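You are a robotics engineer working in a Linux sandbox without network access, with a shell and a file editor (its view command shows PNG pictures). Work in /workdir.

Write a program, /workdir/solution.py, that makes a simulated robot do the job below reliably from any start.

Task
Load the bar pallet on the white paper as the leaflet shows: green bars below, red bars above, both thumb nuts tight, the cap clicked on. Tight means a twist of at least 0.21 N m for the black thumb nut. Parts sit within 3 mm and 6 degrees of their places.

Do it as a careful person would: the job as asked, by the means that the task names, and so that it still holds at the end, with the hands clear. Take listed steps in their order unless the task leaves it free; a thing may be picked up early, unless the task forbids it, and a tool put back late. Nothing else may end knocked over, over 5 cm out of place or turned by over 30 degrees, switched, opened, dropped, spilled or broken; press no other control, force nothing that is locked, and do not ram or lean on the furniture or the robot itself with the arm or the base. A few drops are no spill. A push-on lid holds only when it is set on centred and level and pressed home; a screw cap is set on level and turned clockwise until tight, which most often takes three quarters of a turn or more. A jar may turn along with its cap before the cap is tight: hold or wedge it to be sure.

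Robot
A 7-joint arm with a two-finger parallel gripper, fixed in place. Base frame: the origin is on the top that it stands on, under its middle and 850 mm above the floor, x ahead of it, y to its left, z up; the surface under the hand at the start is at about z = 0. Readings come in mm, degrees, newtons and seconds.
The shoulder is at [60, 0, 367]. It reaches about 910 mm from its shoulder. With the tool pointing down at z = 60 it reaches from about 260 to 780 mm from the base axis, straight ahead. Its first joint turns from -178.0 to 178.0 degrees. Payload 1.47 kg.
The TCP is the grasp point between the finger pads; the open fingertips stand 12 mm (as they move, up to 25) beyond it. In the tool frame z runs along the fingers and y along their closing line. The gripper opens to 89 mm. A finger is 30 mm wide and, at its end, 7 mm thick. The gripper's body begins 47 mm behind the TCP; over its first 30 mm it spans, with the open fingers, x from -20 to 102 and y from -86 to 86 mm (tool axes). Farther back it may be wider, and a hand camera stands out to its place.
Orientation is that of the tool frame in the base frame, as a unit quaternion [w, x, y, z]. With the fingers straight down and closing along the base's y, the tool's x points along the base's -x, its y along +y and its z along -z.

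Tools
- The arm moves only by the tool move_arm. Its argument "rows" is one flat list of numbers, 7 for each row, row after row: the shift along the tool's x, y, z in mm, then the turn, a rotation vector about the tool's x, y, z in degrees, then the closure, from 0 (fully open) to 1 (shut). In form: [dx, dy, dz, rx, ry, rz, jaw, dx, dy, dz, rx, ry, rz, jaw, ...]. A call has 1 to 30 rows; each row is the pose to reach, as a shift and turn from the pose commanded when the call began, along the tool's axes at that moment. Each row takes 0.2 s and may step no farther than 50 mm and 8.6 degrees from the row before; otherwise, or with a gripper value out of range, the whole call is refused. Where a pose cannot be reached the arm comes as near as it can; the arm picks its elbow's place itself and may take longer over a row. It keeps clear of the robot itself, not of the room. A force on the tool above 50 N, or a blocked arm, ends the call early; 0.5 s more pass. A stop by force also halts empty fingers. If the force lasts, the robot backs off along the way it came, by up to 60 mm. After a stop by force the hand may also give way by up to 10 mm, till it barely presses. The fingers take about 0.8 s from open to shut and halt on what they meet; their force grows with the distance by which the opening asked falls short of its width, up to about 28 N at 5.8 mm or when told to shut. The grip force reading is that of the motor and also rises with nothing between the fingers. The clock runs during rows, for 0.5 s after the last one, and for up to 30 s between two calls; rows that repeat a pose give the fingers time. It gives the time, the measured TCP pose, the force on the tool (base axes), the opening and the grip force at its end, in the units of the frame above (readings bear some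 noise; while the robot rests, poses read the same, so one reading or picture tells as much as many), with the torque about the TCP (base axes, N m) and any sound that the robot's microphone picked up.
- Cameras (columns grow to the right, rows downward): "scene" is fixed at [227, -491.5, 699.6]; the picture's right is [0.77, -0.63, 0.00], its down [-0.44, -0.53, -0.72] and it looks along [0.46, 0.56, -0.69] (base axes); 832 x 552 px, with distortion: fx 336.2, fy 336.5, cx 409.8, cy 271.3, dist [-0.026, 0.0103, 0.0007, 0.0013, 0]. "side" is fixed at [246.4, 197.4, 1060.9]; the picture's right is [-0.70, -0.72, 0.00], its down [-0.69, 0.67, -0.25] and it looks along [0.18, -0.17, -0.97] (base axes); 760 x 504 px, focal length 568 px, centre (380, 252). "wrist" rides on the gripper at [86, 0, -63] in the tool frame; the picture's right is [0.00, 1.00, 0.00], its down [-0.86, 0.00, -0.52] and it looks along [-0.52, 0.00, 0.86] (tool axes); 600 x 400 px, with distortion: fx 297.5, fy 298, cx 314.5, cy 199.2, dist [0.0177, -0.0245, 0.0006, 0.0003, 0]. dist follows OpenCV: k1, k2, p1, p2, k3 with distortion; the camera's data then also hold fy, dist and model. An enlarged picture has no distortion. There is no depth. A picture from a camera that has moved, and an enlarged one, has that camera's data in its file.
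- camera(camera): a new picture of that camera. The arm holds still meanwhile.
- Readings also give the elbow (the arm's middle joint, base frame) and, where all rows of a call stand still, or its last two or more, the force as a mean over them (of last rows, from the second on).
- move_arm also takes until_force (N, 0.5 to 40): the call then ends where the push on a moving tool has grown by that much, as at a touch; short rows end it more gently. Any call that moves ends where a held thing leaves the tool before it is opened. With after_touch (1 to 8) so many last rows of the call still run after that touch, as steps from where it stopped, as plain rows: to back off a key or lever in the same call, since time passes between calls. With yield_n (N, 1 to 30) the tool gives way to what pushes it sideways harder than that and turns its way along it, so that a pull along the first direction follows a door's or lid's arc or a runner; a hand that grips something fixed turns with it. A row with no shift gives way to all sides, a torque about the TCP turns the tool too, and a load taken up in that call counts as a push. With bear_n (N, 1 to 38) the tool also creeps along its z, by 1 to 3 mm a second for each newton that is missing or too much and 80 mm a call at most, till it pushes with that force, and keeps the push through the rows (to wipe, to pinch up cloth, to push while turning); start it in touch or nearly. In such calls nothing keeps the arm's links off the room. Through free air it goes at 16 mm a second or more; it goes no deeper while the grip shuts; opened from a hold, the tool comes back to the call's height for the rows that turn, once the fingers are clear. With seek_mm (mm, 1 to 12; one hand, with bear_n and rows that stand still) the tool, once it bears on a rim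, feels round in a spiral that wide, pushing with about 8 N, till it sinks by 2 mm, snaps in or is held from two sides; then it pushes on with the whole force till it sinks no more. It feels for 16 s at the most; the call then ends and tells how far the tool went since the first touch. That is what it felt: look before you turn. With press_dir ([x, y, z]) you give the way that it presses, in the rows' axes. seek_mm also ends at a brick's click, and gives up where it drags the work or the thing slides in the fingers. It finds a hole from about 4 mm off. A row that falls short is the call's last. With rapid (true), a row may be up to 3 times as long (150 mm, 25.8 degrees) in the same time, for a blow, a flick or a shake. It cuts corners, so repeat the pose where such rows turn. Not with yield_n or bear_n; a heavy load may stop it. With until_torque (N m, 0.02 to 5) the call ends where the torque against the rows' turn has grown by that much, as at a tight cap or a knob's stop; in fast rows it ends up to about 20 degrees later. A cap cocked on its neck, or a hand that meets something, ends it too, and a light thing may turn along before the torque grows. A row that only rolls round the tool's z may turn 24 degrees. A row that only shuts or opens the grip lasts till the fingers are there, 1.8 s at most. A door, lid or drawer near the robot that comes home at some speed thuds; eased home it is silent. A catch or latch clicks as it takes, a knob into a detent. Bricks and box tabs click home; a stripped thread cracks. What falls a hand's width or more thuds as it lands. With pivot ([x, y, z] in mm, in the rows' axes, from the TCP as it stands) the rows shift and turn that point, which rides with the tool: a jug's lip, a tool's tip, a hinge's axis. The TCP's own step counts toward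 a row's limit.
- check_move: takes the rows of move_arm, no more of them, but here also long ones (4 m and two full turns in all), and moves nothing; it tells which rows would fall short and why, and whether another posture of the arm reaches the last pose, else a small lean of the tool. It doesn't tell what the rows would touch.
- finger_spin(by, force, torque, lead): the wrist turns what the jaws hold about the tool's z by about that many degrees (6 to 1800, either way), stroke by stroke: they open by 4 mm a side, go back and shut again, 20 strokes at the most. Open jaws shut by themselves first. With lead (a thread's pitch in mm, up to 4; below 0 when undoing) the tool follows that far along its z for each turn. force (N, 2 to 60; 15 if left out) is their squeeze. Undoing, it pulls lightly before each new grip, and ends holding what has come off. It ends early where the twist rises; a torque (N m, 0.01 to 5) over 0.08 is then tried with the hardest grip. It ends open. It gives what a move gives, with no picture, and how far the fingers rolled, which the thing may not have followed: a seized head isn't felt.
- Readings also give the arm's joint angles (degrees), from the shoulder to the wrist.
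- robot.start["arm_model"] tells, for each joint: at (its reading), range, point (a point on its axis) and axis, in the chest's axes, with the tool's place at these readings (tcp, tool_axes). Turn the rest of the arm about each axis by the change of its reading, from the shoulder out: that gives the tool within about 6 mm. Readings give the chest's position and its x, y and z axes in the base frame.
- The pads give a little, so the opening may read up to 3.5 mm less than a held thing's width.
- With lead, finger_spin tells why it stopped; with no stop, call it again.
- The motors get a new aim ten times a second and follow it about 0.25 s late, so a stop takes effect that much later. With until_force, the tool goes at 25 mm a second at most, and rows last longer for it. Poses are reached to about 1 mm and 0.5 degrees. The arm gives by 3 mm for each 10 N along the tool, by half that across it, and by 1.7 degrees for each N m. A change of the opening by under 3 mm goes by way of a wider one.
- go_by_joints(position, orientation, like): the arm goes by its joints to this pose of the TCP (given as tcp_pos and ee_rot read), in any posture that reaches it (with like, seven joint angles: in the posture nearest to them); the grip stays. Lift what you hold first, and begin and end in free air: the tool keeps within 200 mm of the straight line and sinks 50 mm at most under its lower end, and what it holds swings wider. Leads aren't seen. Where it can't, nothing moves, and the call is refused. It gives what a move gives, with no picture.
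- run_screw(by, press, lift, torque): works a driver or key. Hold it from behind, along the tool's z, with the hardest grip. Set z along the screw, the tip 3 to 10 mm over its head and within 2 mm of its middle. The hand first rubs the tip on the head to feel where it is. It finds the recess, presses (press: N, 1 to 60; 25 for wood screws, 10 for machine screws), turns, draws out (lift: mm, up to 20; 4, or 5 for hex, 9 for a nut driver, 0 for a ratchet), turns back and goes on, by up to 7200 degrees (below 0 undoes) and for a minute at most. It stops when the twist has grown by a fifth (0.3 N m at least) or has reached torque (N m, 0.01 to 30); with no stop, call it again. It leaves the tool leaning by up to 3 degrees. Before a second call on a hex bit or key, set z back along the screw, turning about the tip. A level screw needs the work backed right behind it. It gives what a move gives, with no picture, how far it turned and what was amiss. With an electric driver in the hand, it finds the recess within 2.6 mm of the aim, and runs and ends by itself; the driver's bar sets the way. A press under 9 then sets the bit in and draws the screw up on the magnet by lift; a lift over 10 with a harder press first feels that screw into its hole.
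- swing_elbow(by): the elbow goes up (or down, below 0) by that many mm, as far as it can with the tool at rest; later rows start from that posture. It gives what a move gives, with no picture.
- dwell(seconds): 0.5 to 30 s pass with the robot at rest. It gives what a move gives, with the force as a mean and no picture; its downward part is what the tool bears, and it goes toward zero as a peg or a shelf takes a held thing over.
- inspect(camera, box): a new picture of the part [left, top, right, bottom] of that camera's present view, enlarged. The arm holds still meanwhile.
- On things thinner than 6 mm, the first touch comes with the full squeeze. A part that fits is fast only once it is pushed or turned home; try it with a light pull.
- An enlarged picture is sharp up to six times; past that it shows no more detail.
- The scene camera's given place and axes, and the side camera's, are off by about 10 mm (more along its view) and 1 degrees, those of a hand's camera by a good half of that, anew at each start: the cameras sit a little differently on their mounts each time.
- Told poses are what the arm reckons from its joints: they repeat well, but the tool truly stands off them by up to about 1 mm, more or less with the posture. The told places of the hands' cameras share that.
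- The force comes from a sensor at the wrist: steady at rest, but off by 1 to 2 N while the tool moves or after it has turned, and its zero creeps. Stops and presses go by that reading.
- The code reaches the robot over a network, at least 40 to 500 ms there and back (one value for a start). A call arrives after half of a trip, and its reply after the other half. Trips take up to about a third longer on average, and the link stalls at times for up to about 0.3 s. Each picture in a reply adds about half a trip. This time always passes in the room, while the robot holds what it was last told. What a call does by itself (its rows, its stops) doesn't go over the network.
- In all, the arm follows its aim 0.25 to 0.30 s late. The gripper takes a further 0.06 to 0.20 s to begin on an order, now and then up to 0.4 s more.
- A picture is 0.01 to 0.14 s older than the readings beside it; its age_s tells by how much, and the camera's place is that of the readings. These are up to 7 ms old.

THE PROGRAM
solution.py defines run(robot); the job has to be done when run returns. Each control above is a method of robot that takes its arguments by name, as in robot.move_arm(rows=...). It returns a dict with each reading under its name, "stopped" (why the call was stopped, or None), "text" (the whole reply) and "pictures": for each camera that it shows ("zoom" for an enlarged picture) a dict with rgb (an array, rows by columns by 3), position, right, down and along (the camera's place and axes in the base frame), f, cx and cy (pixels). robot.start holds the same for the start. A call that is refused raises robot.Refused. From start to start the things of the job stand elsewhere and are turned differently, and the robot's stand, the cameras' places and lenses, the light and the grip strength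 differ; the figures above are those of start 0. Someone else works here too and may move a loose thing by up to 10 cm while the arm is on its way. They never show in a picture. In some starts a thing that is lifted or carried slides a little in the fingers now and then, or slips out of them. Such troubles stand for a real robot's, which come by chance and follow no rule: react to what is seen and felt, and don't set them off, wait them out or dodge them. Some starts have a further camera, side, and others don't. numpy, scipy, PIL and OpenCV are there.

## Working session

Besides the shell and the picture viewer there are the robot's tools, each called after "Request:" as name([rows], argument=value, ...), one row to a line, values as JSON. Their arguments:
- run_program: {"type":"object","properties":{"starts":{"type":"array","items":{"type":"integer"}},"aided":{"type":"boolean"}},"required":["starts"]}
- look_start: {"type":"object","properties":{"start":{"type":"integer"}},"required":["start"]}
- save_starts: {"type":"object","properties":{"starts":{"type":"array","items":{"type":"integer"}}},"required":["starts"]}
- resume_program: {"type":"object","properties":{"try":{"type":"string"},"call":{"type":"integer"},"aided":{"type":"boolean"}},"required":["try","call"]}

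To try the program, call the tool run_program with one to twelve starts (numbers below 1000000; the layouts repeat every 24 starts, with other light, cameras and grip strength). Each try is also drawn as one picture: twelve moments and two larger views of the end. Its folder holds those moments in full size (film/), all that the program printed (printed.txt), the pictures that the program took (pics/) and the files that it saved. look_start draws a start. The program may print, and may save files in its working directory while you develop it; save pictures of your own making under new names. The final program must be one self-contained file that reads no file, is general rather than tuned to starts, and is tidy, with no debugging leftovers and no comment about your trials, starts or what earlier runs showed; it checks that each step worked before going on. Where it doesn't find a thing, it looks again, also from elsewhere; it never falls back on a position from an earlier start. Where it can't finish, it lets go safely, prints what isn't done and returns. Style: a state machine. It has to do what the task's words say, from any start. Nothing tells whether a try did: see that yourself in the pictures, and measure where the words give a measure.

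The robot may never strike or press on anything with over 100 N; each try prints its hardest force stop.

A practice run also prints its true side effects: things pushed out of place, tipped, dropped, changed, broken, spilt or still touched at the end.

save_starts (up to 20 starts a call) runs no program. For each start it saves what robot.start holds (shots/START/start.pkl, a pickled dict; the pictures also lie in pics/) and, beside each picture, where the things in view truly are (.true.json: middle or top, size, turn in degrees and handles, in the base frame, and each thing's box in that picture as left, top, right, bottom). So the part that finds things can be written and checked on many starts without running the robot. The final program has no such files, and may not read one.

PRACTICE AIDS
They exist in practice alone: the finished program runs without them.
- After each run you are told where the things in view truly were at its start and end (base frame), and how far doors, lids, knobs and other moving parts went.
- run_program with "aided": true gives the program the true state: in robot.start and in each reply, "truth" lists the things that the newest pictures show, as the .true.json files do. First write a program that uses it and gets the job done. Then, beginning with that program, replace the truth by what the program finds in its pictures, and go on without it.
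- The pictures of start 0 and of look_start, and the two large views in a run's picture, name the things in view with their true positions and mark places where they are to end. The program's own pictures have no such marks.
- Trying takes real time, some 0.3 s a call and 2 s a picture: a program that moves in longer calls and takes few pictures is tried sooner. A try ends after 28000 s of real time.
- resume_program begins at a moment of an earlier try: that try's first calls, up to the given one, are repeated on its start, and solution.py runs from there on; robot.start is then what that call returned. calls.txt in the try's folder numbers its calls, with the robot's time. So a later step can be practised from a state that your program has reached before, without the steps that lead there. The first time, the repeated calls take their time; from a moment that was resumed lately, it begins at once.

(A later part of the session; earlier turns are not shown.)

```bash
cd /workdir && wc -l src/*.py && cat build.sh && ls runs ex
```

```text
    9 src/00_head.py
   90 src/10_geometry.py
  153 src/20_parts.py
  238 src/30_vision.py
  208 src/40_detect.py
  227 src/50_arm.py
  243 src/60_plan.py
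  489 src/70_job.py
 1657 total
#!/bin/bash
cd /workdir; for f in src/*.py; do cat $f; echo; done | cat -s > /dev/null
if [ "$1" = final ]; then cat src/*.py > solution.py; else cat src/*.py ex/debug.py $@ > solution.py; fi
python3 -c "import ast;ast.parse(open('/workdir/solution.py').read())" && wc -l solution.py
ex:
d1.py
d2.py
d3.py
debug.py
e1.py
e2.py
e3.py
e4.py
e5.py
geo.py
k1.py
lib0.py
m1.py
m2.py
map.py
mkres.py
nuttest.py
p1.py
seg.sh
smoke.py
sub.py
sum.sh
v1.py
v2.py
v3.py
v4.py
v5.py
v6.py

runs:
003_start1
004_start4
005_start4
006_start4
007_start4
008_start4
009_start4
010_start0
011_start13
011_start2
011_start4
012_start10
012_start15
012_start2
012_start20
012_start3
012_start4
012_start5
012_start9
```

```bash
cd /workdir && cat src/00_head.py src/10_geometry.py src/20_parts.py
```

```text
import collections
import enum
import functools
import itertools

import cv2
import numpy as np
from scipy.spatial.transform import Rotation

# ---------------------------------------------------------------- geometry

UP = np.array([0.0, 0.0, 1.0])


def unit(v):
    return v / np.maximum(np.linalg.norm(v, axis=-1, keepdims=True), 1e-9)


def turn(degrees):
    """Rotation matrix of a rotation vector in degrees."""
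    return cv2.Rodrigues(np.radians(np.asarray(degrees, float)))[0]


def turn_of(rotation):
    return Rotation.from_matrix(rotation[:3, :3]).as_rotvec(degrees=True)


def frame(position=(0, 0, 0), rotation=None):
    pose = np.eye(4)
    pose[:3, 3] = position
    if rotation is not None:
        pose[:3, :3] = rotation
    return pose


def flat(x, y, z, yaw):
    """Pose of a thing that lies level."""
    return frame((x, y, z), turn((0, 0, yaw)))


def hand_down(position, yaw):
    """Tool pose with the fingers down and the camera side towards `yaw`."""
    return frame(position, turn((0, 0, yaw)) @ np.diag([1.0, -1.0, -1.0]))


def inverse(pose):
    return frame(-pose[:3, :3].T @ pose[:3, 3], pose[:3, :3].T)


def carry(pose, points):
    return np.asarray(points, float) @ pose[:3, :3].T + pose[:3, 3]


def shifted(pose, shift):
    return frame(pose[:3, 3] + shift, pose[:3, :3])


def yaw_of(pose):
    return np.degrees(np.arctan2(pose[1, 0], pose[0, 0]))


def tilt_of(pose):
    return np.degrees(np.arccos(np.clip(pose[2, 2], -1, 1)))


def wrap(degrees):
    return (degrees + 180) % 360 - 180


def gap(a, b):
    """Distance seen from above between two points or poses."""
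    a, b = (np.asarray(v)[:2, 3] if np.shape(v) == (4, 4) else np.asarray(v)[:2] for v in (a, b))
    return float(np.linalg.norm(a - b))


def alike(a, b, millimetres, degrees):
    change = inverse(a) @ b
    return np.linalg.norm(change[:3, 3]) < millimetres and np.linalg.norm(turn_of(change)) < degrees


def heading(yaw):
    return np.array([np.cos(np.radians(yaw)), np.sin(np.radians(yaw)), 0.0])


def block(low, high, bevel=0.0):
    """Corners of a box with bevelled edges."""
    middle, half = (np.add(low, high) / 2, np.subtract(high, low) / 2)
    signs = np.array(list(itertools.product((-1, 1), repeat=3)))
    if not bevel:
        return middle + signs * half
    return np.vstack([middle + signs * (half - bevel * (1 - axis)) for axis in np.eye(3)])


def drum(x, y, levels, sides=24):
    """Corners of an upright solid of revolution; levels are (radius, height)."""
    angle = np.arange(sides) * 2 * np.pi / sides
    return np.vstack([np.c_[x + r * np.cos(angle), y + r * np.sin(angle), np.full(sides, z)]
                      for r, z in levels])

# ---------------------------------------------------------------- the parts and the hand

# Every part has its origin in its middle and its holes along z. A bar's x points to its hole.
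# The pallet's origin is under its middle; pins 0, 2 and 4 stand on its +y side.
PINS = [(41.0 * (k - 2), 14.0 * (-1) ** k, top) for k, top in enumerate((92.0, 78.0, 88.0, 78.0, 92.0))]
BAR_HOLE = 14.0
PALLET_TOP = 12.0
HALF = {"green": (52.5, 12.5, 12.5), "red": (52.5, 12.5, 12.5), "divider": (110.0, 25.0, 4.0),
        "strap": (110.0, 25.0, 4.0), "nut": (15.7, 15.7, 8.0), "cap": (10.0, 10.0, 9.0),
        "pallet": (113.0, 65.0, 6.0)}
BARS, PLATES, ROUND = ("green", "red"), ("divider", "strap"), ("nut", "cap")
# The leaflet's steps: part, height of its underside on the pallet, pins.
LEAFLET = [("green", 12.0, (0, 1, 2, 3, 4)), ("divider", 37.0, (2,)), ("red", 45.0, (0, 1, 2, 3, 4)),
           ("strap", 70.0, (2,)), ("nut", 78.0, (0, 4)), ("cap", 78.0, (2,))]


class Shape:
    """A part as the camera sees it: convex solids, round rims and the creases between faces."""

    def __init__(self, solids, rims=(), creases=(), corners=None):
        self.solids = solids    # (corners, the cue that is stronger inside the outline)
        self.rims = rims        # (middle, outward normal, radius, cue)
        self.creases = creases  # (both ends, the normals of both faces)
        self.corners = solids[0][0] if corners is None else corners


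def box_creases(half):
    faces = np.vstack([np.eye(3), -np.eye(3)])
    return [(half * (a + b + np.outer((1, -1), np.cross(a, b))), np.array([a, b]))
            for a, b in itertools.combinations(faces, 2) if a @ b == 0]


def make_shape(kind):
    half = np.array(HALF[kind])
    if kind in BARS:
        normals = np.array([UP, -UP, (0, 1, 0), (0, -1, 0)])
        rims = [((BAR_HOLE, 0, 0) + 12.5 * n, n, 5.4, "hole") for n in normals]
        return Shape([(block(-half, half, 2.0), kind)], rims, box_creases(half - 1.3))
    if kind in PLATES:
        rims = [((x, y, 0) + 4 * n, n, 5.5, "hole") for x, y, _ in PINS for n in (UP, -UP)]
        return Shape([(block(-half, half), "yellow" if kind == "divider" else "any")], rims, box_creases(half))
    if kind == "nut":
        knob = drum(0, 0, [(15.7, -3), (15.7, 8)], 48)
        rims = [(8 * UP, UP, 5.1, "any"), (8 * UP, UP, 15.7, "any"),
                (-8 * UP, -UP, 5.1, "hole"), (-8 * UP, -UP, 11.0, "any"), (-3 * UP, -UP, 15.7, "any")]
        return Shape([(knob, "dark")], rims, corners=np.vstack([knob, drum(0, 0, [(11, -8)])]))
    if kind == "cap":
        return Shape([(drum(0, 0, [(10, -9), (10, 7.4), (8.4, 9)]), "blue")], [(-9 * UP, -UP, 5.2, "hole")])
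    pins = [(drum(x, y, [(5, top - 22), (5, top - 2.5), (3.6, top)], 16), "any") for x, y, top in PINS]
    return Shape([(block((-113, -65, 0), (113, 65, PALLET_TOP), 1.5), "dark")] + pins)


def skin(low, high, spacing):
    """Points on the faces of a box."""
    ticks = [np.linspace(a, b, int(np.ceil((b - a) / spacing)) + 1) for a, b in zip(low, high)]
    grid = np.stack(np.meshgrid(*ticks), -1).reshape(-1, 3)
    return grid[(np.isclose(grid, low) | np.isclose(grid, high)).any(1)]


def make_skin(kind):
    half = np.array(HALF[kind])
    if kind in ROUND:
        return drum(0, 0, [(r * half[0], z * half[2]) for r in (0.5, 1) for z in (-1, 0, 1)], 16)
    if kind == "pallet":
        pins = [drum(x, y, [(5, z) for z in np.arange(top, PALLET_TOP, -5)], 8) for x, y, top in PINS]
        return np.vstack(pins + [skin((-113, -65, 0), (113, 65, PALLET_TOP + 4), 8)])
    return skin(-half, half, 6)


SHAPE = {kind: make_shape(kind) for kind in HALF}
SKIN = {kind: make_skin(kind) for kind in HALF}


def seat_on_pallet(kind, level, pin):
    """Where a part belongs, in the pallet's frame."""
    x, y, _ = PINS[pin]
    z = level + HALF[kind][2]
    if kind in BARS:
        return flat(x, 0, z, 90 * np.sign(y))
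    return flat(0, 0, z, 0) if kind in PLATES else flat(x, y, z, 0)


class Part:
    """A part at a pose.

    `share` is how much of its outline lies on edges in the best view, `agreed` the mean of that over
    the views, and `score` the count of outline points on an edge less a penalty for the others.
    """

    def __init__(self, kind, pose):
        self.kind, self.pose = kind, pose
        self.share = self.agreed = self.score = 0.0
        self.views = []

    @property
    def middle(self):
        return self.pose[:3, 3]

    @property
    def corners(self):
        return carry(self.pose, SHAPE[self.kind].corners)

    @property
    def points(self):
        return carry(self.pose, SKIN[self.kind])


FULL_OPENING = 88.8
CAMERA_IN_TOOL = np.array([86.0, 0.0, -63.0])


def tip_reach(opening):
    """How far the fingertips stand beyond the TCP."""
    return np.sqrt(55.0 ** 2 - (opening / 2 - 9) ** 2) - 30.0


def finger_boxes(opening):
    """Both fingers with their links as (low, high) corners in the tool frame."""
    tip, inner = tip_reach(opening), opening / 2
    one = [((-15, inner, tip - 20), (15, inner + 7, tip)), ((-16, inner, tip - 38), (16, inner + 13, tip - 20)),
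           ((-16, inner, tip - 50), (16, inner + 22, tip - 38)), ((-16, inner, tip - 70), (16, inner + 34, tip - 50))]
    return one + [((a[0], -b[1], a[2]), (b[0], -a[1], b[2])) for a, b in one]


def hand_boxes(opening):
    wide = max(55.0, opening / 2 + 42)
    return np.array(finger_boxes(opening) + [
        ((-10, -wide, -100), (10, wide, -45)), ((-22, -55, -75), (22, 55, -47)),
        ((-32, -58, -110), (32, 58, -75)), ((-44, -58, -210), (44, 58, -110)),
        ((-68, -26, -145), (-30, 26, -82)), ((66, -17, -86), (104, 17, -46)), ((30, -8, -125), (80, 8, -70))], float)


def hand_clearance(tool, opening, points):
    """Least distance from the hand to the points; below zero where it would hit one."""
    local = carry(inverse(tool), points)
    local = local[(np.abs(local - (18, 0, -92)) < (125, 125, 158)).all(1)]
    if not len(local):
        return 40.0
    boxes = hand_boxes(opening)
    outside = np.maximum(boxes[:, 0, None] - local, local - boxes[:, 1, None])
    return float(min(40.0, (np.linalg.norm(np.maximum(outside, 0), axis=2) + np.minimum(outside.max(2), 0)).min()))


def hand_lowest(tool, opening):
    """Heights of the lowest point of the fingertips and of the rest of the hand."""
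    heights = [carry(tool, block(*box))[:, 2].min() for box in hand_boxes(opening)]
    return min(heights[0], heights[4]), min(heights[1:4] + heights[5:])


# The robot's own plate and foot.
PLATE = np.array([(-135, -132, 74), (141, 212, 101)])
STAND = [skin(*PLATE, 10), drum(60, 0, [(64, z) for z in range(105, 300, 10)], 36)]
```

```bash
cd /workdir && cat src/50_arm.py src/60_plan.py
```

```text
# ---------------------------------------------------------------- the arm

class Chain:
    """The arm's kinematics, from the model that the robot tells."""

    def __init__(self, start):
        model, chest = start["arm_model"], np.array(start["chest position"], float)
        self.zero = np.array(model["at"], float)
        self.limits = np.array(model["range"], float) + (4, -4)
        self.limits[3] = (26, 178)
        self.points = np.array(model["point"], float) + chest
        self.axes = unit(np.array(model["axis"], float))
        self.tool = frame(model["tcp"] + chest, Rotation.from_matrix(np.array(model["tool_axes"]).T).as_matrix())
        self.shoulder = self.points[0]

    def forward(self, joints):
        """Tool pose, and a point on each joint's axis with that axis."""
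        rotation, shift, points, axes = np.eye(3), np.zeros(3), [], []
        for point, axis, angle in zip(self.points, self.axes, joints - self.zero):
            points.append(rotation @ point + shift)
            axes.append(rotation @ axis)
            rotation = rotation @ turn(axis * angle)
            shift = points[-1] - rotation @ point
        return frame(shift, rotation) @ self.tool, np.array(points), np.array(axes)

    def solve(self, goal, like, weights=(0.05, 0.05, 1, 0.05, 0.3, 0.05, 0.02)):
        """Joint angles for a tool pose, in a posture near `like`; None if there are none."""
        joints = np.clip(like, *self.limits.T)
        for count in range(45):
            pose, points, axes = self.forward(joints)
            miss = np.r_[(goal[:3, 3] - pose[:3, 3]) / 300, np.radians(turn_of(goal[:3, :3] @ pose[:3, :3].T))]
            if count > 12 and np.linalg.norm(miss) < 3e-4:
                return joints
            slopes = np.vstack([np.cross(axes, pose[:3, 3] - points).T / 300, axes.T])
            pull = np.square(weights) * (3e-3 if count < 12 else 0.0)
            stiff = pull + (2e-3 if count < 12 else 2e-4)
            for _ in range(3):
                step = np.degrees(np.linalg.solve(slopes.T @ slopes + np.diag(stiff),
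                                                  slopes.T @ miss + pull * np.radians(like - joints)))
                stuck = ((joints <= self.limits[:, 0]) & (step < -1e-3)) | ((joints >= self.limits[:, 1]) & (step > 1e-3))
                if not stuck.any():
                    break
                stiff = stiff + 1e4 * stuck
            joints = np.clip(joints + step * min(1, 25 / max(np.abs(step).max(), 1e-9)), *self.limits.T)
        return None

    def radius(self, point):
        return gap(point, self.shoulder)

    def bearing(self, point):
        return np.degrees(np.arctan2(*(point - self.shoulder)[1::-1]))

    def within(self, point, near, far):
        """The nearest point in a ring round the base."""
        ring = self.shoulder + np.clip(self.radius(point), near, far) * heading(self.bearing(point))
        return np.array([ring[0], ring[1], point[2]])

    def posture(self, goal):
        """Joint angles for a tool pose with the elbow up and near the line to the hand, or None."""
        wrist = goal[:3, 3] - 270 * goal[:3, 2]
        radius = self.radius(wrist)
        lean, bend = (np.interp(radius, (200, 700), ends) for ends in ((5, 55), (155, 60)))
        for swing in (0, 25) if 190 < radius < 240 else (0,):
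            like = np.array([self.bearing(wrist), lean, swing, bend, swing, 35, 0])
            like[6] = wrap(yaw_of(self.forward(like)[0]) - yaw_of(goal))
            joints = self.solve(goal, like)
            if joints is not None:
                points = self.forward(joints)[1] - self.shoulder
                swung = abs(points[3] @ unit(np.cross(points[4], UP)))
                if swung < 150 and np.hypot(*points[4, :2]) > 138 and abs(joints[4]) < 80:
                    return joints
        return None

    def legs(self, start, end, depth=3):
        """Postures to pass through so that the tool keeps near the straight line, but off the base."""
        a, b = self.forward(start)[0], self.forward(end)[0]
        least = min(self.radius(a), self.radius(b), 330)

        def on_line(share):
            return self.within(a[:3, 3] + share * (b[:3, 3] - a[:3, 3]), least, np.inf)

        strays = False
        for share in (0.25, 0.5, 0.75):
            pose = self.forward(start + share * (end - start))[0]
            off = pose[:3, 3] - on_line(share)
            lean = np.linalg.norm(pose[:3, 2] - (a[:3, 2] + share * (b[:3, 2] - a[:3, 2])))
            strays |= np.linalg.norm(off) > 45 or off[2] < -10 or lean > 0.17
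        if depth and strays:
            like = (start + end) / 2
            pose = self.forward(like)[0]
            level = turn(np.degrees(np.cross(pose[:3, 2], unit(a[:3, 2] + b[:3, 2])))) @ pose[:3, :3]
            middle = self.solve(frame(on_line(0.5), level), like, np.ones(7))
            if middle is not None:
                return self.legs(start, middle, depth - 1) + self.legs(middle, end, depth - 1)
        return [end]


class Arm:
    """The robot's calls, in base-frame poses. `aim` is the pose that it was last told."""

    def __init__(self, robot):
        self.robot, self.reading = robot, robot.start
        self.chain = Chain(robot.start)
        self.aim = self.pose
        self.closure = 0.0
        self.mount = np.eye(4)
        self.heard = ""

    @property
    def pose(self):
        w, x, y, z = self.reading["ee_rot"]
        return frame(self.reading["tcp_pos"], Rotation.from_quat([x, y, z, w]).as_matrix())

    @property
    def joints(self):
        return np.array(self.reading["joint angles"], float)

    @property
    def opening(self):
        return self.reading["opening"]

    @property
    def force(self):
        return np.array(self.reading["force"], float)

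    def call(self, name, **arguments):
        self.reading = getattr(self.robot, name)(**arguments)
        self.heard += " " + str(self.reading.get("heard", ""))
        return self.reading["stopped"]

    def rows(self, goal, step=35.0, swing=7.0):
        change = inverse(self.aim) @ goal
        whole = np.r_[change[:3, 3], turn_of(change)]
        count = int(max(1, np.ceil(np.linalg.norm(whole[:3]) / step), np.ceil(np.linalg.norm(whole[3:]) / swing)))
        return [[*(whole * k / count), self.closure] for k in range(1, count + 1)]

    def move(self, goal, step=35.0, swing=7.0, **guard):
        """Move straight to a pose; returns whether the move ran to its end."""
        while True:
            rows = self.rows(goal, step, swing)
            begin, last = self.aim, np.array(rows[:30][-1])
            stopped = self.call("move_arm", rows=[float(v) for row in rows[:30] for v in row], **guard)
            self.aim = begin @ frame(last[:3], turn(last[3:6]))
            if stopped and "row's line" in stopped:
                way = self.aim[:3, 3] - begin[:3, 3]
                share = np.clip((self.pose[:3, 3] - begin[:3, 3]) @ way / max(way @ way, 1e-6), 0, 1)
                self.aim = begin @ frame(share * last[:3], turn(share * last[3:6]))
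            elif stopped or np.linalg.norm(self.aim[:3, 3] - self.pose[:3, 3]) > 6:
                self.aim = self.pose
                return False
            if stopped or len(rows) <= 30:
                return not stopped

    def shift(self, by, **how):
        return self.move(shifted(self.aim, by), **how)

    def unwind(self, angle):
        """Roll the hand till the last joint stands at an angle."""
        part = (angle - self.joints[6]) / 2
        for _ in range(2):
            self.move(self.aim @ flat(0, 0, 0, part), swing=20)

    def can_move(self, goal):
        reply = self.robot.check_move(rows=[float(v) for row in self.rows(goal, 45.0, 8.0)[:30] for v in row])
        return "fall short" not in reply["text"] or str(reply.get("would fall short")).startswith("no")

    def travel(self, goal, joints):
        """Go by the joints through free air; returns whether the arm got there."""
        legs = self.chain.legs(self.joints, joints)
        for leg in legs:
            pose = goal if leg is legs[-1] else self.chain.forward(leg)[0]
            x, y, z, w = Rotation.from_matrix(pose[:3, :3]).as_quat()
            try:
                stopped = self.call("go_by_joints", position=pose[:3, 3].tolist(), orientation=[w, x, y, z],
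                                    like=leg.tolist())
            except self.robot.Refused:
                if leg is legs[-1]:
                    return False
                continue
            self.aim = self.pose if stopped else pose
            if stopped:
                return False
        return True

    def feel_in(self, force, width):
        """Press down and feel round for a hole."""
        down = -self.aim[2, :3]
        self.call("move_arm", rows=[0, 0, 0, 0, 0, 0, self.closure] * 5, bear_n=force, seek_mm=width,
                  press_dir=down.tolist())
        self.aim = self.pose

    def screw(self, point, degrees, force):
        """Press down and turn clockwise about the upright through a point."""
        axis, rows = frame(point), []
        for angle in np.linspace(0, -degrees, 30):
            change = inverse(self.aim) @ axis @ flat(0, 0, 0, angle) @ inverse(axis) @ self.aim
            rows += [*change[:3, 3], *(angle * self.aim[2, :3]), self.closure]
        self.call("move_arm", rows=[float(v) for v in rows], bear_n=force, press_dir=(-self.aim[2, :3]).tolist())
        self.aim = self.pose

    def set_opening(self, opening):
        """The opening that the fingers take during the next move."""
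        self.closure = float(np.clip(1 - opening / FULL_OPENING, 0, 1))

    def grip(self, opening):
        self.set_opening(opening)
        self.call("move_arm", rows=[0, 0, 0, 0, 0, 0, self.closure])

    def look(self, box=None):
        """A picture of the hand camera, or an enlarged part of it."""
        if box is None:
            self.call("dwell", seconds=0.5)
            picture = self.robot.camera(camera="wrist")["pictures"]["wrist"]
        else:
            picture = self.robot.inspect(camera="wrist", box=[int(v) for v in box])["pictures"]["zoom"]
        return View(picture, self.mount, self.pose, self.opening)

    def zoom(self, view, point, size):
        """Enlarge so many millimetres round a point of the view just taken."""
        half = np.clip(size * view.scale(point) / 2, 34, view.height / 2) * np.array([view.width / view.height, 1])
        middle = np.clip(view.project(point), half, (view.width, view.height) - half)
        return self.look(np.r_[middle - half, middle + half].round())

    def fixed_views(self):
        names = [name for name in self.robot.start["pictures"] if name != "wrist"]
        return [View(self.robot.camera(camera=name)["pictures"][name]) for name in names]

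# ---------------------------------------------------------------- the work area and grasps

CRUISE = 165.0
# Per kind: width, opening to pick, opening to let go, and the height in the part at which the fingers aim.
GRIP = {"green": (25, 38, 32, 0.5), "red": (25, 38, 32, 0.5), "divider": (50, 64, 58, -3.5),
        "strap": (50, 64, 58, -3.5), "nut": (32, 45, 41, 2.5), "cap": (20, 33, 28, 3.0)}
REGRIP_COST = 7.0  # of putting a part down to grip it anew
WOUND = -80.0  # the last joint's angle from which a nut's strokes have room
BULK = np.array([(104, 0, -66), (-68, 0, -110), (0, 62, -70), (0, -62, -70), (44, 0, -260), (-44, 0, -260)])


class Bench:
    """What is known of the work area."""

    def __init__(self, chain):
        self.chain = chain
        self.loose, self.pallet = [], None
        self.seated = []  # (kind, pin)
        self.area = chain.shoulder[None, :2].astype(np.float32)
        self.stations = []
        self.grounds = []  # how much free table there is round a point, by earlier pictures

    def widen(self, part):
        """Count the room above a part to the area in which the hand may work."""
        self.area = cv2.convexHull(np.vstack([self.area, part.corners[:, :2]]).astype(np.float32))[:, 0]

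    def beyond(self, point):
        """How far a point lies outside the area."""
        return -cv2.pointPolygonTest(self.area, (float(point[0]), float(point[1])), True)

    def open_air(self, point):
        """The nearest place in which the hand, with all that it holds, can be turned freely."""
        a, b = self.stations[0], self.stations[-1]
        way = (b - a) * (1, 1, 0)
        spine = a + way * np.clip((point - a) @ way / max(way @ way, 1.0), 0, 1)
        aside = (point - spine) * (1, 1, 0)
        point = point - aside + unit(aside) * min(np.linalg.norm(aside), 100)
        return self.chain.within(point, 290, 640)

    def seat(self, kind, pin):
        level = next(level for name, level, _ in LEAFLET if name == kind)
        return self.pallet.pose @ seat_on_pallet(kind, level, pin)

    def stack(self):
        return [Part(kind, self.seat(kind, pin)) for kind, pin in self.seated]

    def cover(self):
        return [part.corners for part in self.stack()]

    def in_stack(self, part):
        """Whether a sighting is only that of something already seated."""
        if part.kind == "pallet":
            return False
        return any(kind == part.kind and gap(self.seat(kind, pin), part.pose) < (20 if kind in ROUND else 45)
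                   and (kind in ROUND or abs(self.seat(kind, pin)[:3, 0] @ part.pose[:3, 0]) > 0.98)
                   for kind, pin in self.seated)

    def way_out(self, part):
        """The shift, away from the base, that brings a part out from under the robot's plate."""
        away = heading(self.chain.bearing(part.middle))
        for distance in range(0, 160, 10):
            points = (part.points + distance * away)[:, :2]
            if not ((points > PLATE[0, :2] - 10) & (points < PLATE[1, :2] + 10)).all(1).any():
                break
        return distance * away

    def next_step(self):
        """The kind of part that the leaflet asks for next and the pins still free for it."""
        for kind, _, pins in LEAFLET:
            free = [pin for pin in pins if (kind, pin) not in self.seated]
            if free:
                return kind, free
        return None, []

    def obstacles(self, but=None):
        parts = [part for part in [self.pallet] + self.loose + self.stack() if part and part is not but]
        return np.vstack(STAND + [part.points for part in parts])

    def risk(self, tools, opening, points):
        """A cost for passing through tool poses; infinite where the hand doesn't fit or reach."""
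        out = max(self.beyond(point) for tool in tools for point in carry(tool, BULK))
        room = min(hand_clearance(pose, opening, points) for pose in along(tools)) if out < 100 else 0
        cost = max(out - 45, 0) / 12 + max(5 - room, 0) / 2
        for tool in tools:
            joints = self.chain.posture(tool) if room > 1.2 else None
            if joints is None:
                return np.inf
            cost += max(abs(joints[4]) - 12, 0) / 25 + max(joints[3] - 175, 0) / 8
        return cost

    def beside(self, tool):
        """A pose next to one over the pallet, from which the camera sees the pins past a held plate."""
        sides = [shifted(tool, side * self.pallet.pose[:3, 1] + 10 * UP) for side in (70, -70)]
        return min(sides, key=lambda side: (self.chain.posture(side) is None, gap(side, self.open_air(side[:3, 3]))))

    def placing(self, kind, held, pins, points, enough=0.3):
        """The cheapest (cost, pin, tool pose) that sets a held part on the pallet."""
        if kind in PLATES:
            points = points[points[:, 2] > self.seat(kind, pins[0])[2, 3] - 2]
        options = []
        for pin in pins:
            for spin in range(0, 360, 30) if kind in ROUND else (0,):
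                tool = self.seat(kind, pin) @ flat(0, 0, 0, spin) @ inverse(held)
                wrung = abs(wrap(self.chain.bearing(tool[:3, 3]) - yaw_of(tool)) - (WOUND if kind == "nut" else 0))
                options.append((max(wrung - 150, 0) / 10 + wrung / (120 if kind in ROUND else 900), pin, tool))
        best = (np.inf, None, None)
        for cost, pin, tool in sorted(options, key=lambda option: option[0]):
            if cost + enough >= best[0]:
                break
            cost += self.risk([tool, hover_over(tool, kind, held)], GRIP[kind][2], points)
            if cost < best[0]:
                best = (cost, pin, tool)
        return best

    def plan(self, part, hand, barred, beat=np.inf):
        """The cheapest (cost, grasp) for a part. One that can't go straight on to a pin costs more."""
        kind, pins = part.kind, self.next_step()[1]
        points, everything = self.obstacles(part), self.obstacles()
        best = (beat, None)
        for cost, grasp in grasps(part):
            if cost + 0.2 >= best[0]:
                break
            tool = part.pose @ grasp
            hover = backed_off(tool)
            cost += 0 if alike(hover, hand, 25, 12) else 0.4
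            cost += 0 if square(kind, grasp) else REGRIP_COST
            if (cost >= best[0] or any(alike(tool, other, 12, 7) for other in barred)
                    or hand_lowest(tool, GRIP[kind][0])[1] < part.corners[:, 2].min() + 9):
                continue
            cost += self.risk([tool, hover], GRIP[kind][1], points)
            if cost < best[0] and square(kind, grasp):
                cost += min(self.placing(kind, inverse(grasp), pins, everything)[0], REGRIP_COST)
            if cost < best[0]:
                best = (cost, grasp)
        return best

    def resting_places(self, kind, held, grounds):
        """Tool poses that put a held part down on free ground in easy reach, best first."""
        points, rest = self.obstacles(), put_down(kind, held)
        length, width, _ = HALF[kind]
        spine = np.outer(np.linspace(-1, 1, 9), (length - width, 0, 0))
        options = []
        for radius, bearing in itertools.product(range(310, 620, 20), range(-120, 121, 4)):
            spot = self.chain.shoulder + radius * heading(bearing)
            for spin in (0, 90, 180, 270) if self.beyond(spot) < 0 else ():
                pose = flat(spot[0], spot[1], 0, bearing + spin)
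                room = np.max([room_at(carry(pose, spine)) for room_at in grounds], 0).min() - width
                if room > 8:
                    options.append((max(35 - room, 0) / 6 + abs(radius - 430) / 80, pose))
        places = []
        for cost, pose in sorted(options, key=lambda option: option[0]):
            nearest = (np.abs(carry(inverse(pose), points))[:, :2] - (length, width)).max(1).min()
            if nearest > 20 and len(places) < 40:
                places.append((cost + self.risk([pose @ rest, backed_off(pose @ rest)], GRIP[kind][1], points), pose @ rest))
        return [tool for cost, tool in sorted(places, key=lambda place: place[0]) if cost < np.inf]


def put_down(kind, held):
    """The tool pose that rests a held part on the origin, as nearly upright as the hand can lean."""
    axis, opening = held[:3, 2], GRIP[kind][1]
    for lean in np.arange(min(180 - tilt_of(held), 50), -4, -4):
        tool = hand_down((0, 0, 0), 0) @ frame(rotation=turn(lean * unit(np.cross(axis, -UP))))
        part = Part(kind, tool @ held)
        tips, body = hand_lowest(tool, opening)
        lowest = min(part.corners[:, 2].min(), tips)
        if body > lowest + 9:
            break
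    return inverse(flat(*part.middle[:2], lowest, 0 if kind in ROUND else yaw_of(part.pose))) @ tool


def along(tools, spacing=14):
    """Poses on the straight ways between tool poses."""
    poses = [tools[0]]
    for a, b in zip(tools, tools[1:]):
        count = int(np.linalg.norm(b[:3, 3] - a[:3, 3]) / spacing) + 1
        poses += [shifted(a, (b[:3, 3] - a[:3, 3]) * k / count) for k in range(1, count + 1)]
    return poses


def backed_off(tool):
    """A tool pose drawn back along the fingers up to the cruising height."""
    return tool @ frame((0, 0, min((CRUISE - tool[2, 3]) / tool[2, 2], -60)))


def hover_over(tool, kind, held):
    """A tool pose raised till the held part is clear above the pins."""
    lowest = Part(kind, tool @ held).corners[:, 2].min()
    return shifted(tool, UP * (PINS[0][2] + (30 if kind in ROUND else 16) - lowest))


def square(kind, grasp):
    """Whether a part held like this can be put on a pin without a new grip.

    A bar that is held far from its hole jams on the pin.
    """
    lean, pads = 180 - tilt_of(grasp), carry(grasp, (0, 0, 19))
    if kind in BARS and abs(pads[0] - BAR_HOLE) > 28:
        return False
    return abs(grasp[2, 1]) < 0.07 and lean < (3.5 if kind in ROUND else 32)


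@functools.lru_cache(maxsize=None)
def ways_to_grip(kind):
    """Tool poses in the part's frame, and what each costs wherever the part lies."""
    width, opening, _, tip = GRIP[kind]
    if kind in BARS:
        options = itertools.product((0, 180), (0, 8, -8, 16, -16, 24, -24, 34, -34), (0, 10, -10, 18, -18),
                                    (14, 24, 4, 34, -6, -22, -36))
    elif kind in PLATES:
        options = itertools.product((0, 180), (0, 7, -7, 14, -14, 21, -21, 28, -28), (0,), range(-40, 41, 10))
    else:
        options = itertools.product(range(0, 360, 15), range(-180, 180, 10), (0,), (0,))
    poses, costs = [], []
    for spin, pitch, roll, offset in options:
        rotation = hand_down((0, 0, 0), spin)[:3, :3] @ turn((0, pitch, 0)) @ turn((roll, 0, 0))
        sag = 15 * abs(rotation[2, 0]) + (opening / 2 + 7) * abs(rotation[2, 1])
        height = tip if kind in ROUND else max(tip, sag - (8 if kind in BARS else 5))
        poses.append(frame((offset, 0, height), rotation) @ frame((0, 0, -tip_reach(width))))
        costs.append(abs(pitch) / 16 + abs(roll) / 3 + abs(offset - (BAR_HOLE if kind in BARS else 0)) / 14)
    return np.array(poses), np.array(costs)


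def grasps(part):
    """(cost, tool pose in the part's frame), cheapest first, with the fingertips above what the part lies on."""
    width, opening, _, tip = GRIP[part.kind]
    poses, costs = ways_to_grip(part.kind)
    level = np.degrees(np.arctan2(part.pose[2, 1], part.pose[2, 0])) if part.kind in ROUND else 0
    tools = part.pose @ flat(0, 0, 0, level) @ poses
    slope, roll, down = np.abs(tools[:, 2, 0]), np.abs(tools[:, 2, 1]), np.clip(-tools[:, 2, 2], 1e-3, 1)
    room = tools[:, 2] @ (0, 0, tip_reach(width), 1) - (opening / 2 + 7) * roll - part.corners[:, 2].min()
    lean = np.degrees(np.arccos(down))
    if part.kind in ROUND:
        # A leaning finger takes the part with its lower corner.
        aside = np.clip(15 - (room - 1.5 - 4 * down) / np.maximum(slope, 1e-3), 0, 10)
        depth = np.minimum(4, (room - 1.5 - (15 - aside) * slope) / down)
        tools[:, :3, 3] += (aside * np.sign(tools[:, 2, 0]))[:, None] * tools[:, :3, 0] + depth[:, None] * tools[:, :3, 2]
        costs, fits = costs + (lean / 42) ** 2 + aside / 12 + (4 - depth) / 4, (lean < 56) & (depth > 0.3)
    else:
        short = np.maximum(15 * slope - room + (-1.5 if part.kind in PLATES else 1), 0)
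        tools[:, 2, 3] += short
        costs, fits = costs + lean / 16 + short, (lean < 48) & (short < 5)
    costs = costs + 8 * roll
    return [(costs[k], inverse(part.pose) @ tools[k]) for k in np.argsort(costs) if fits[k]]
```

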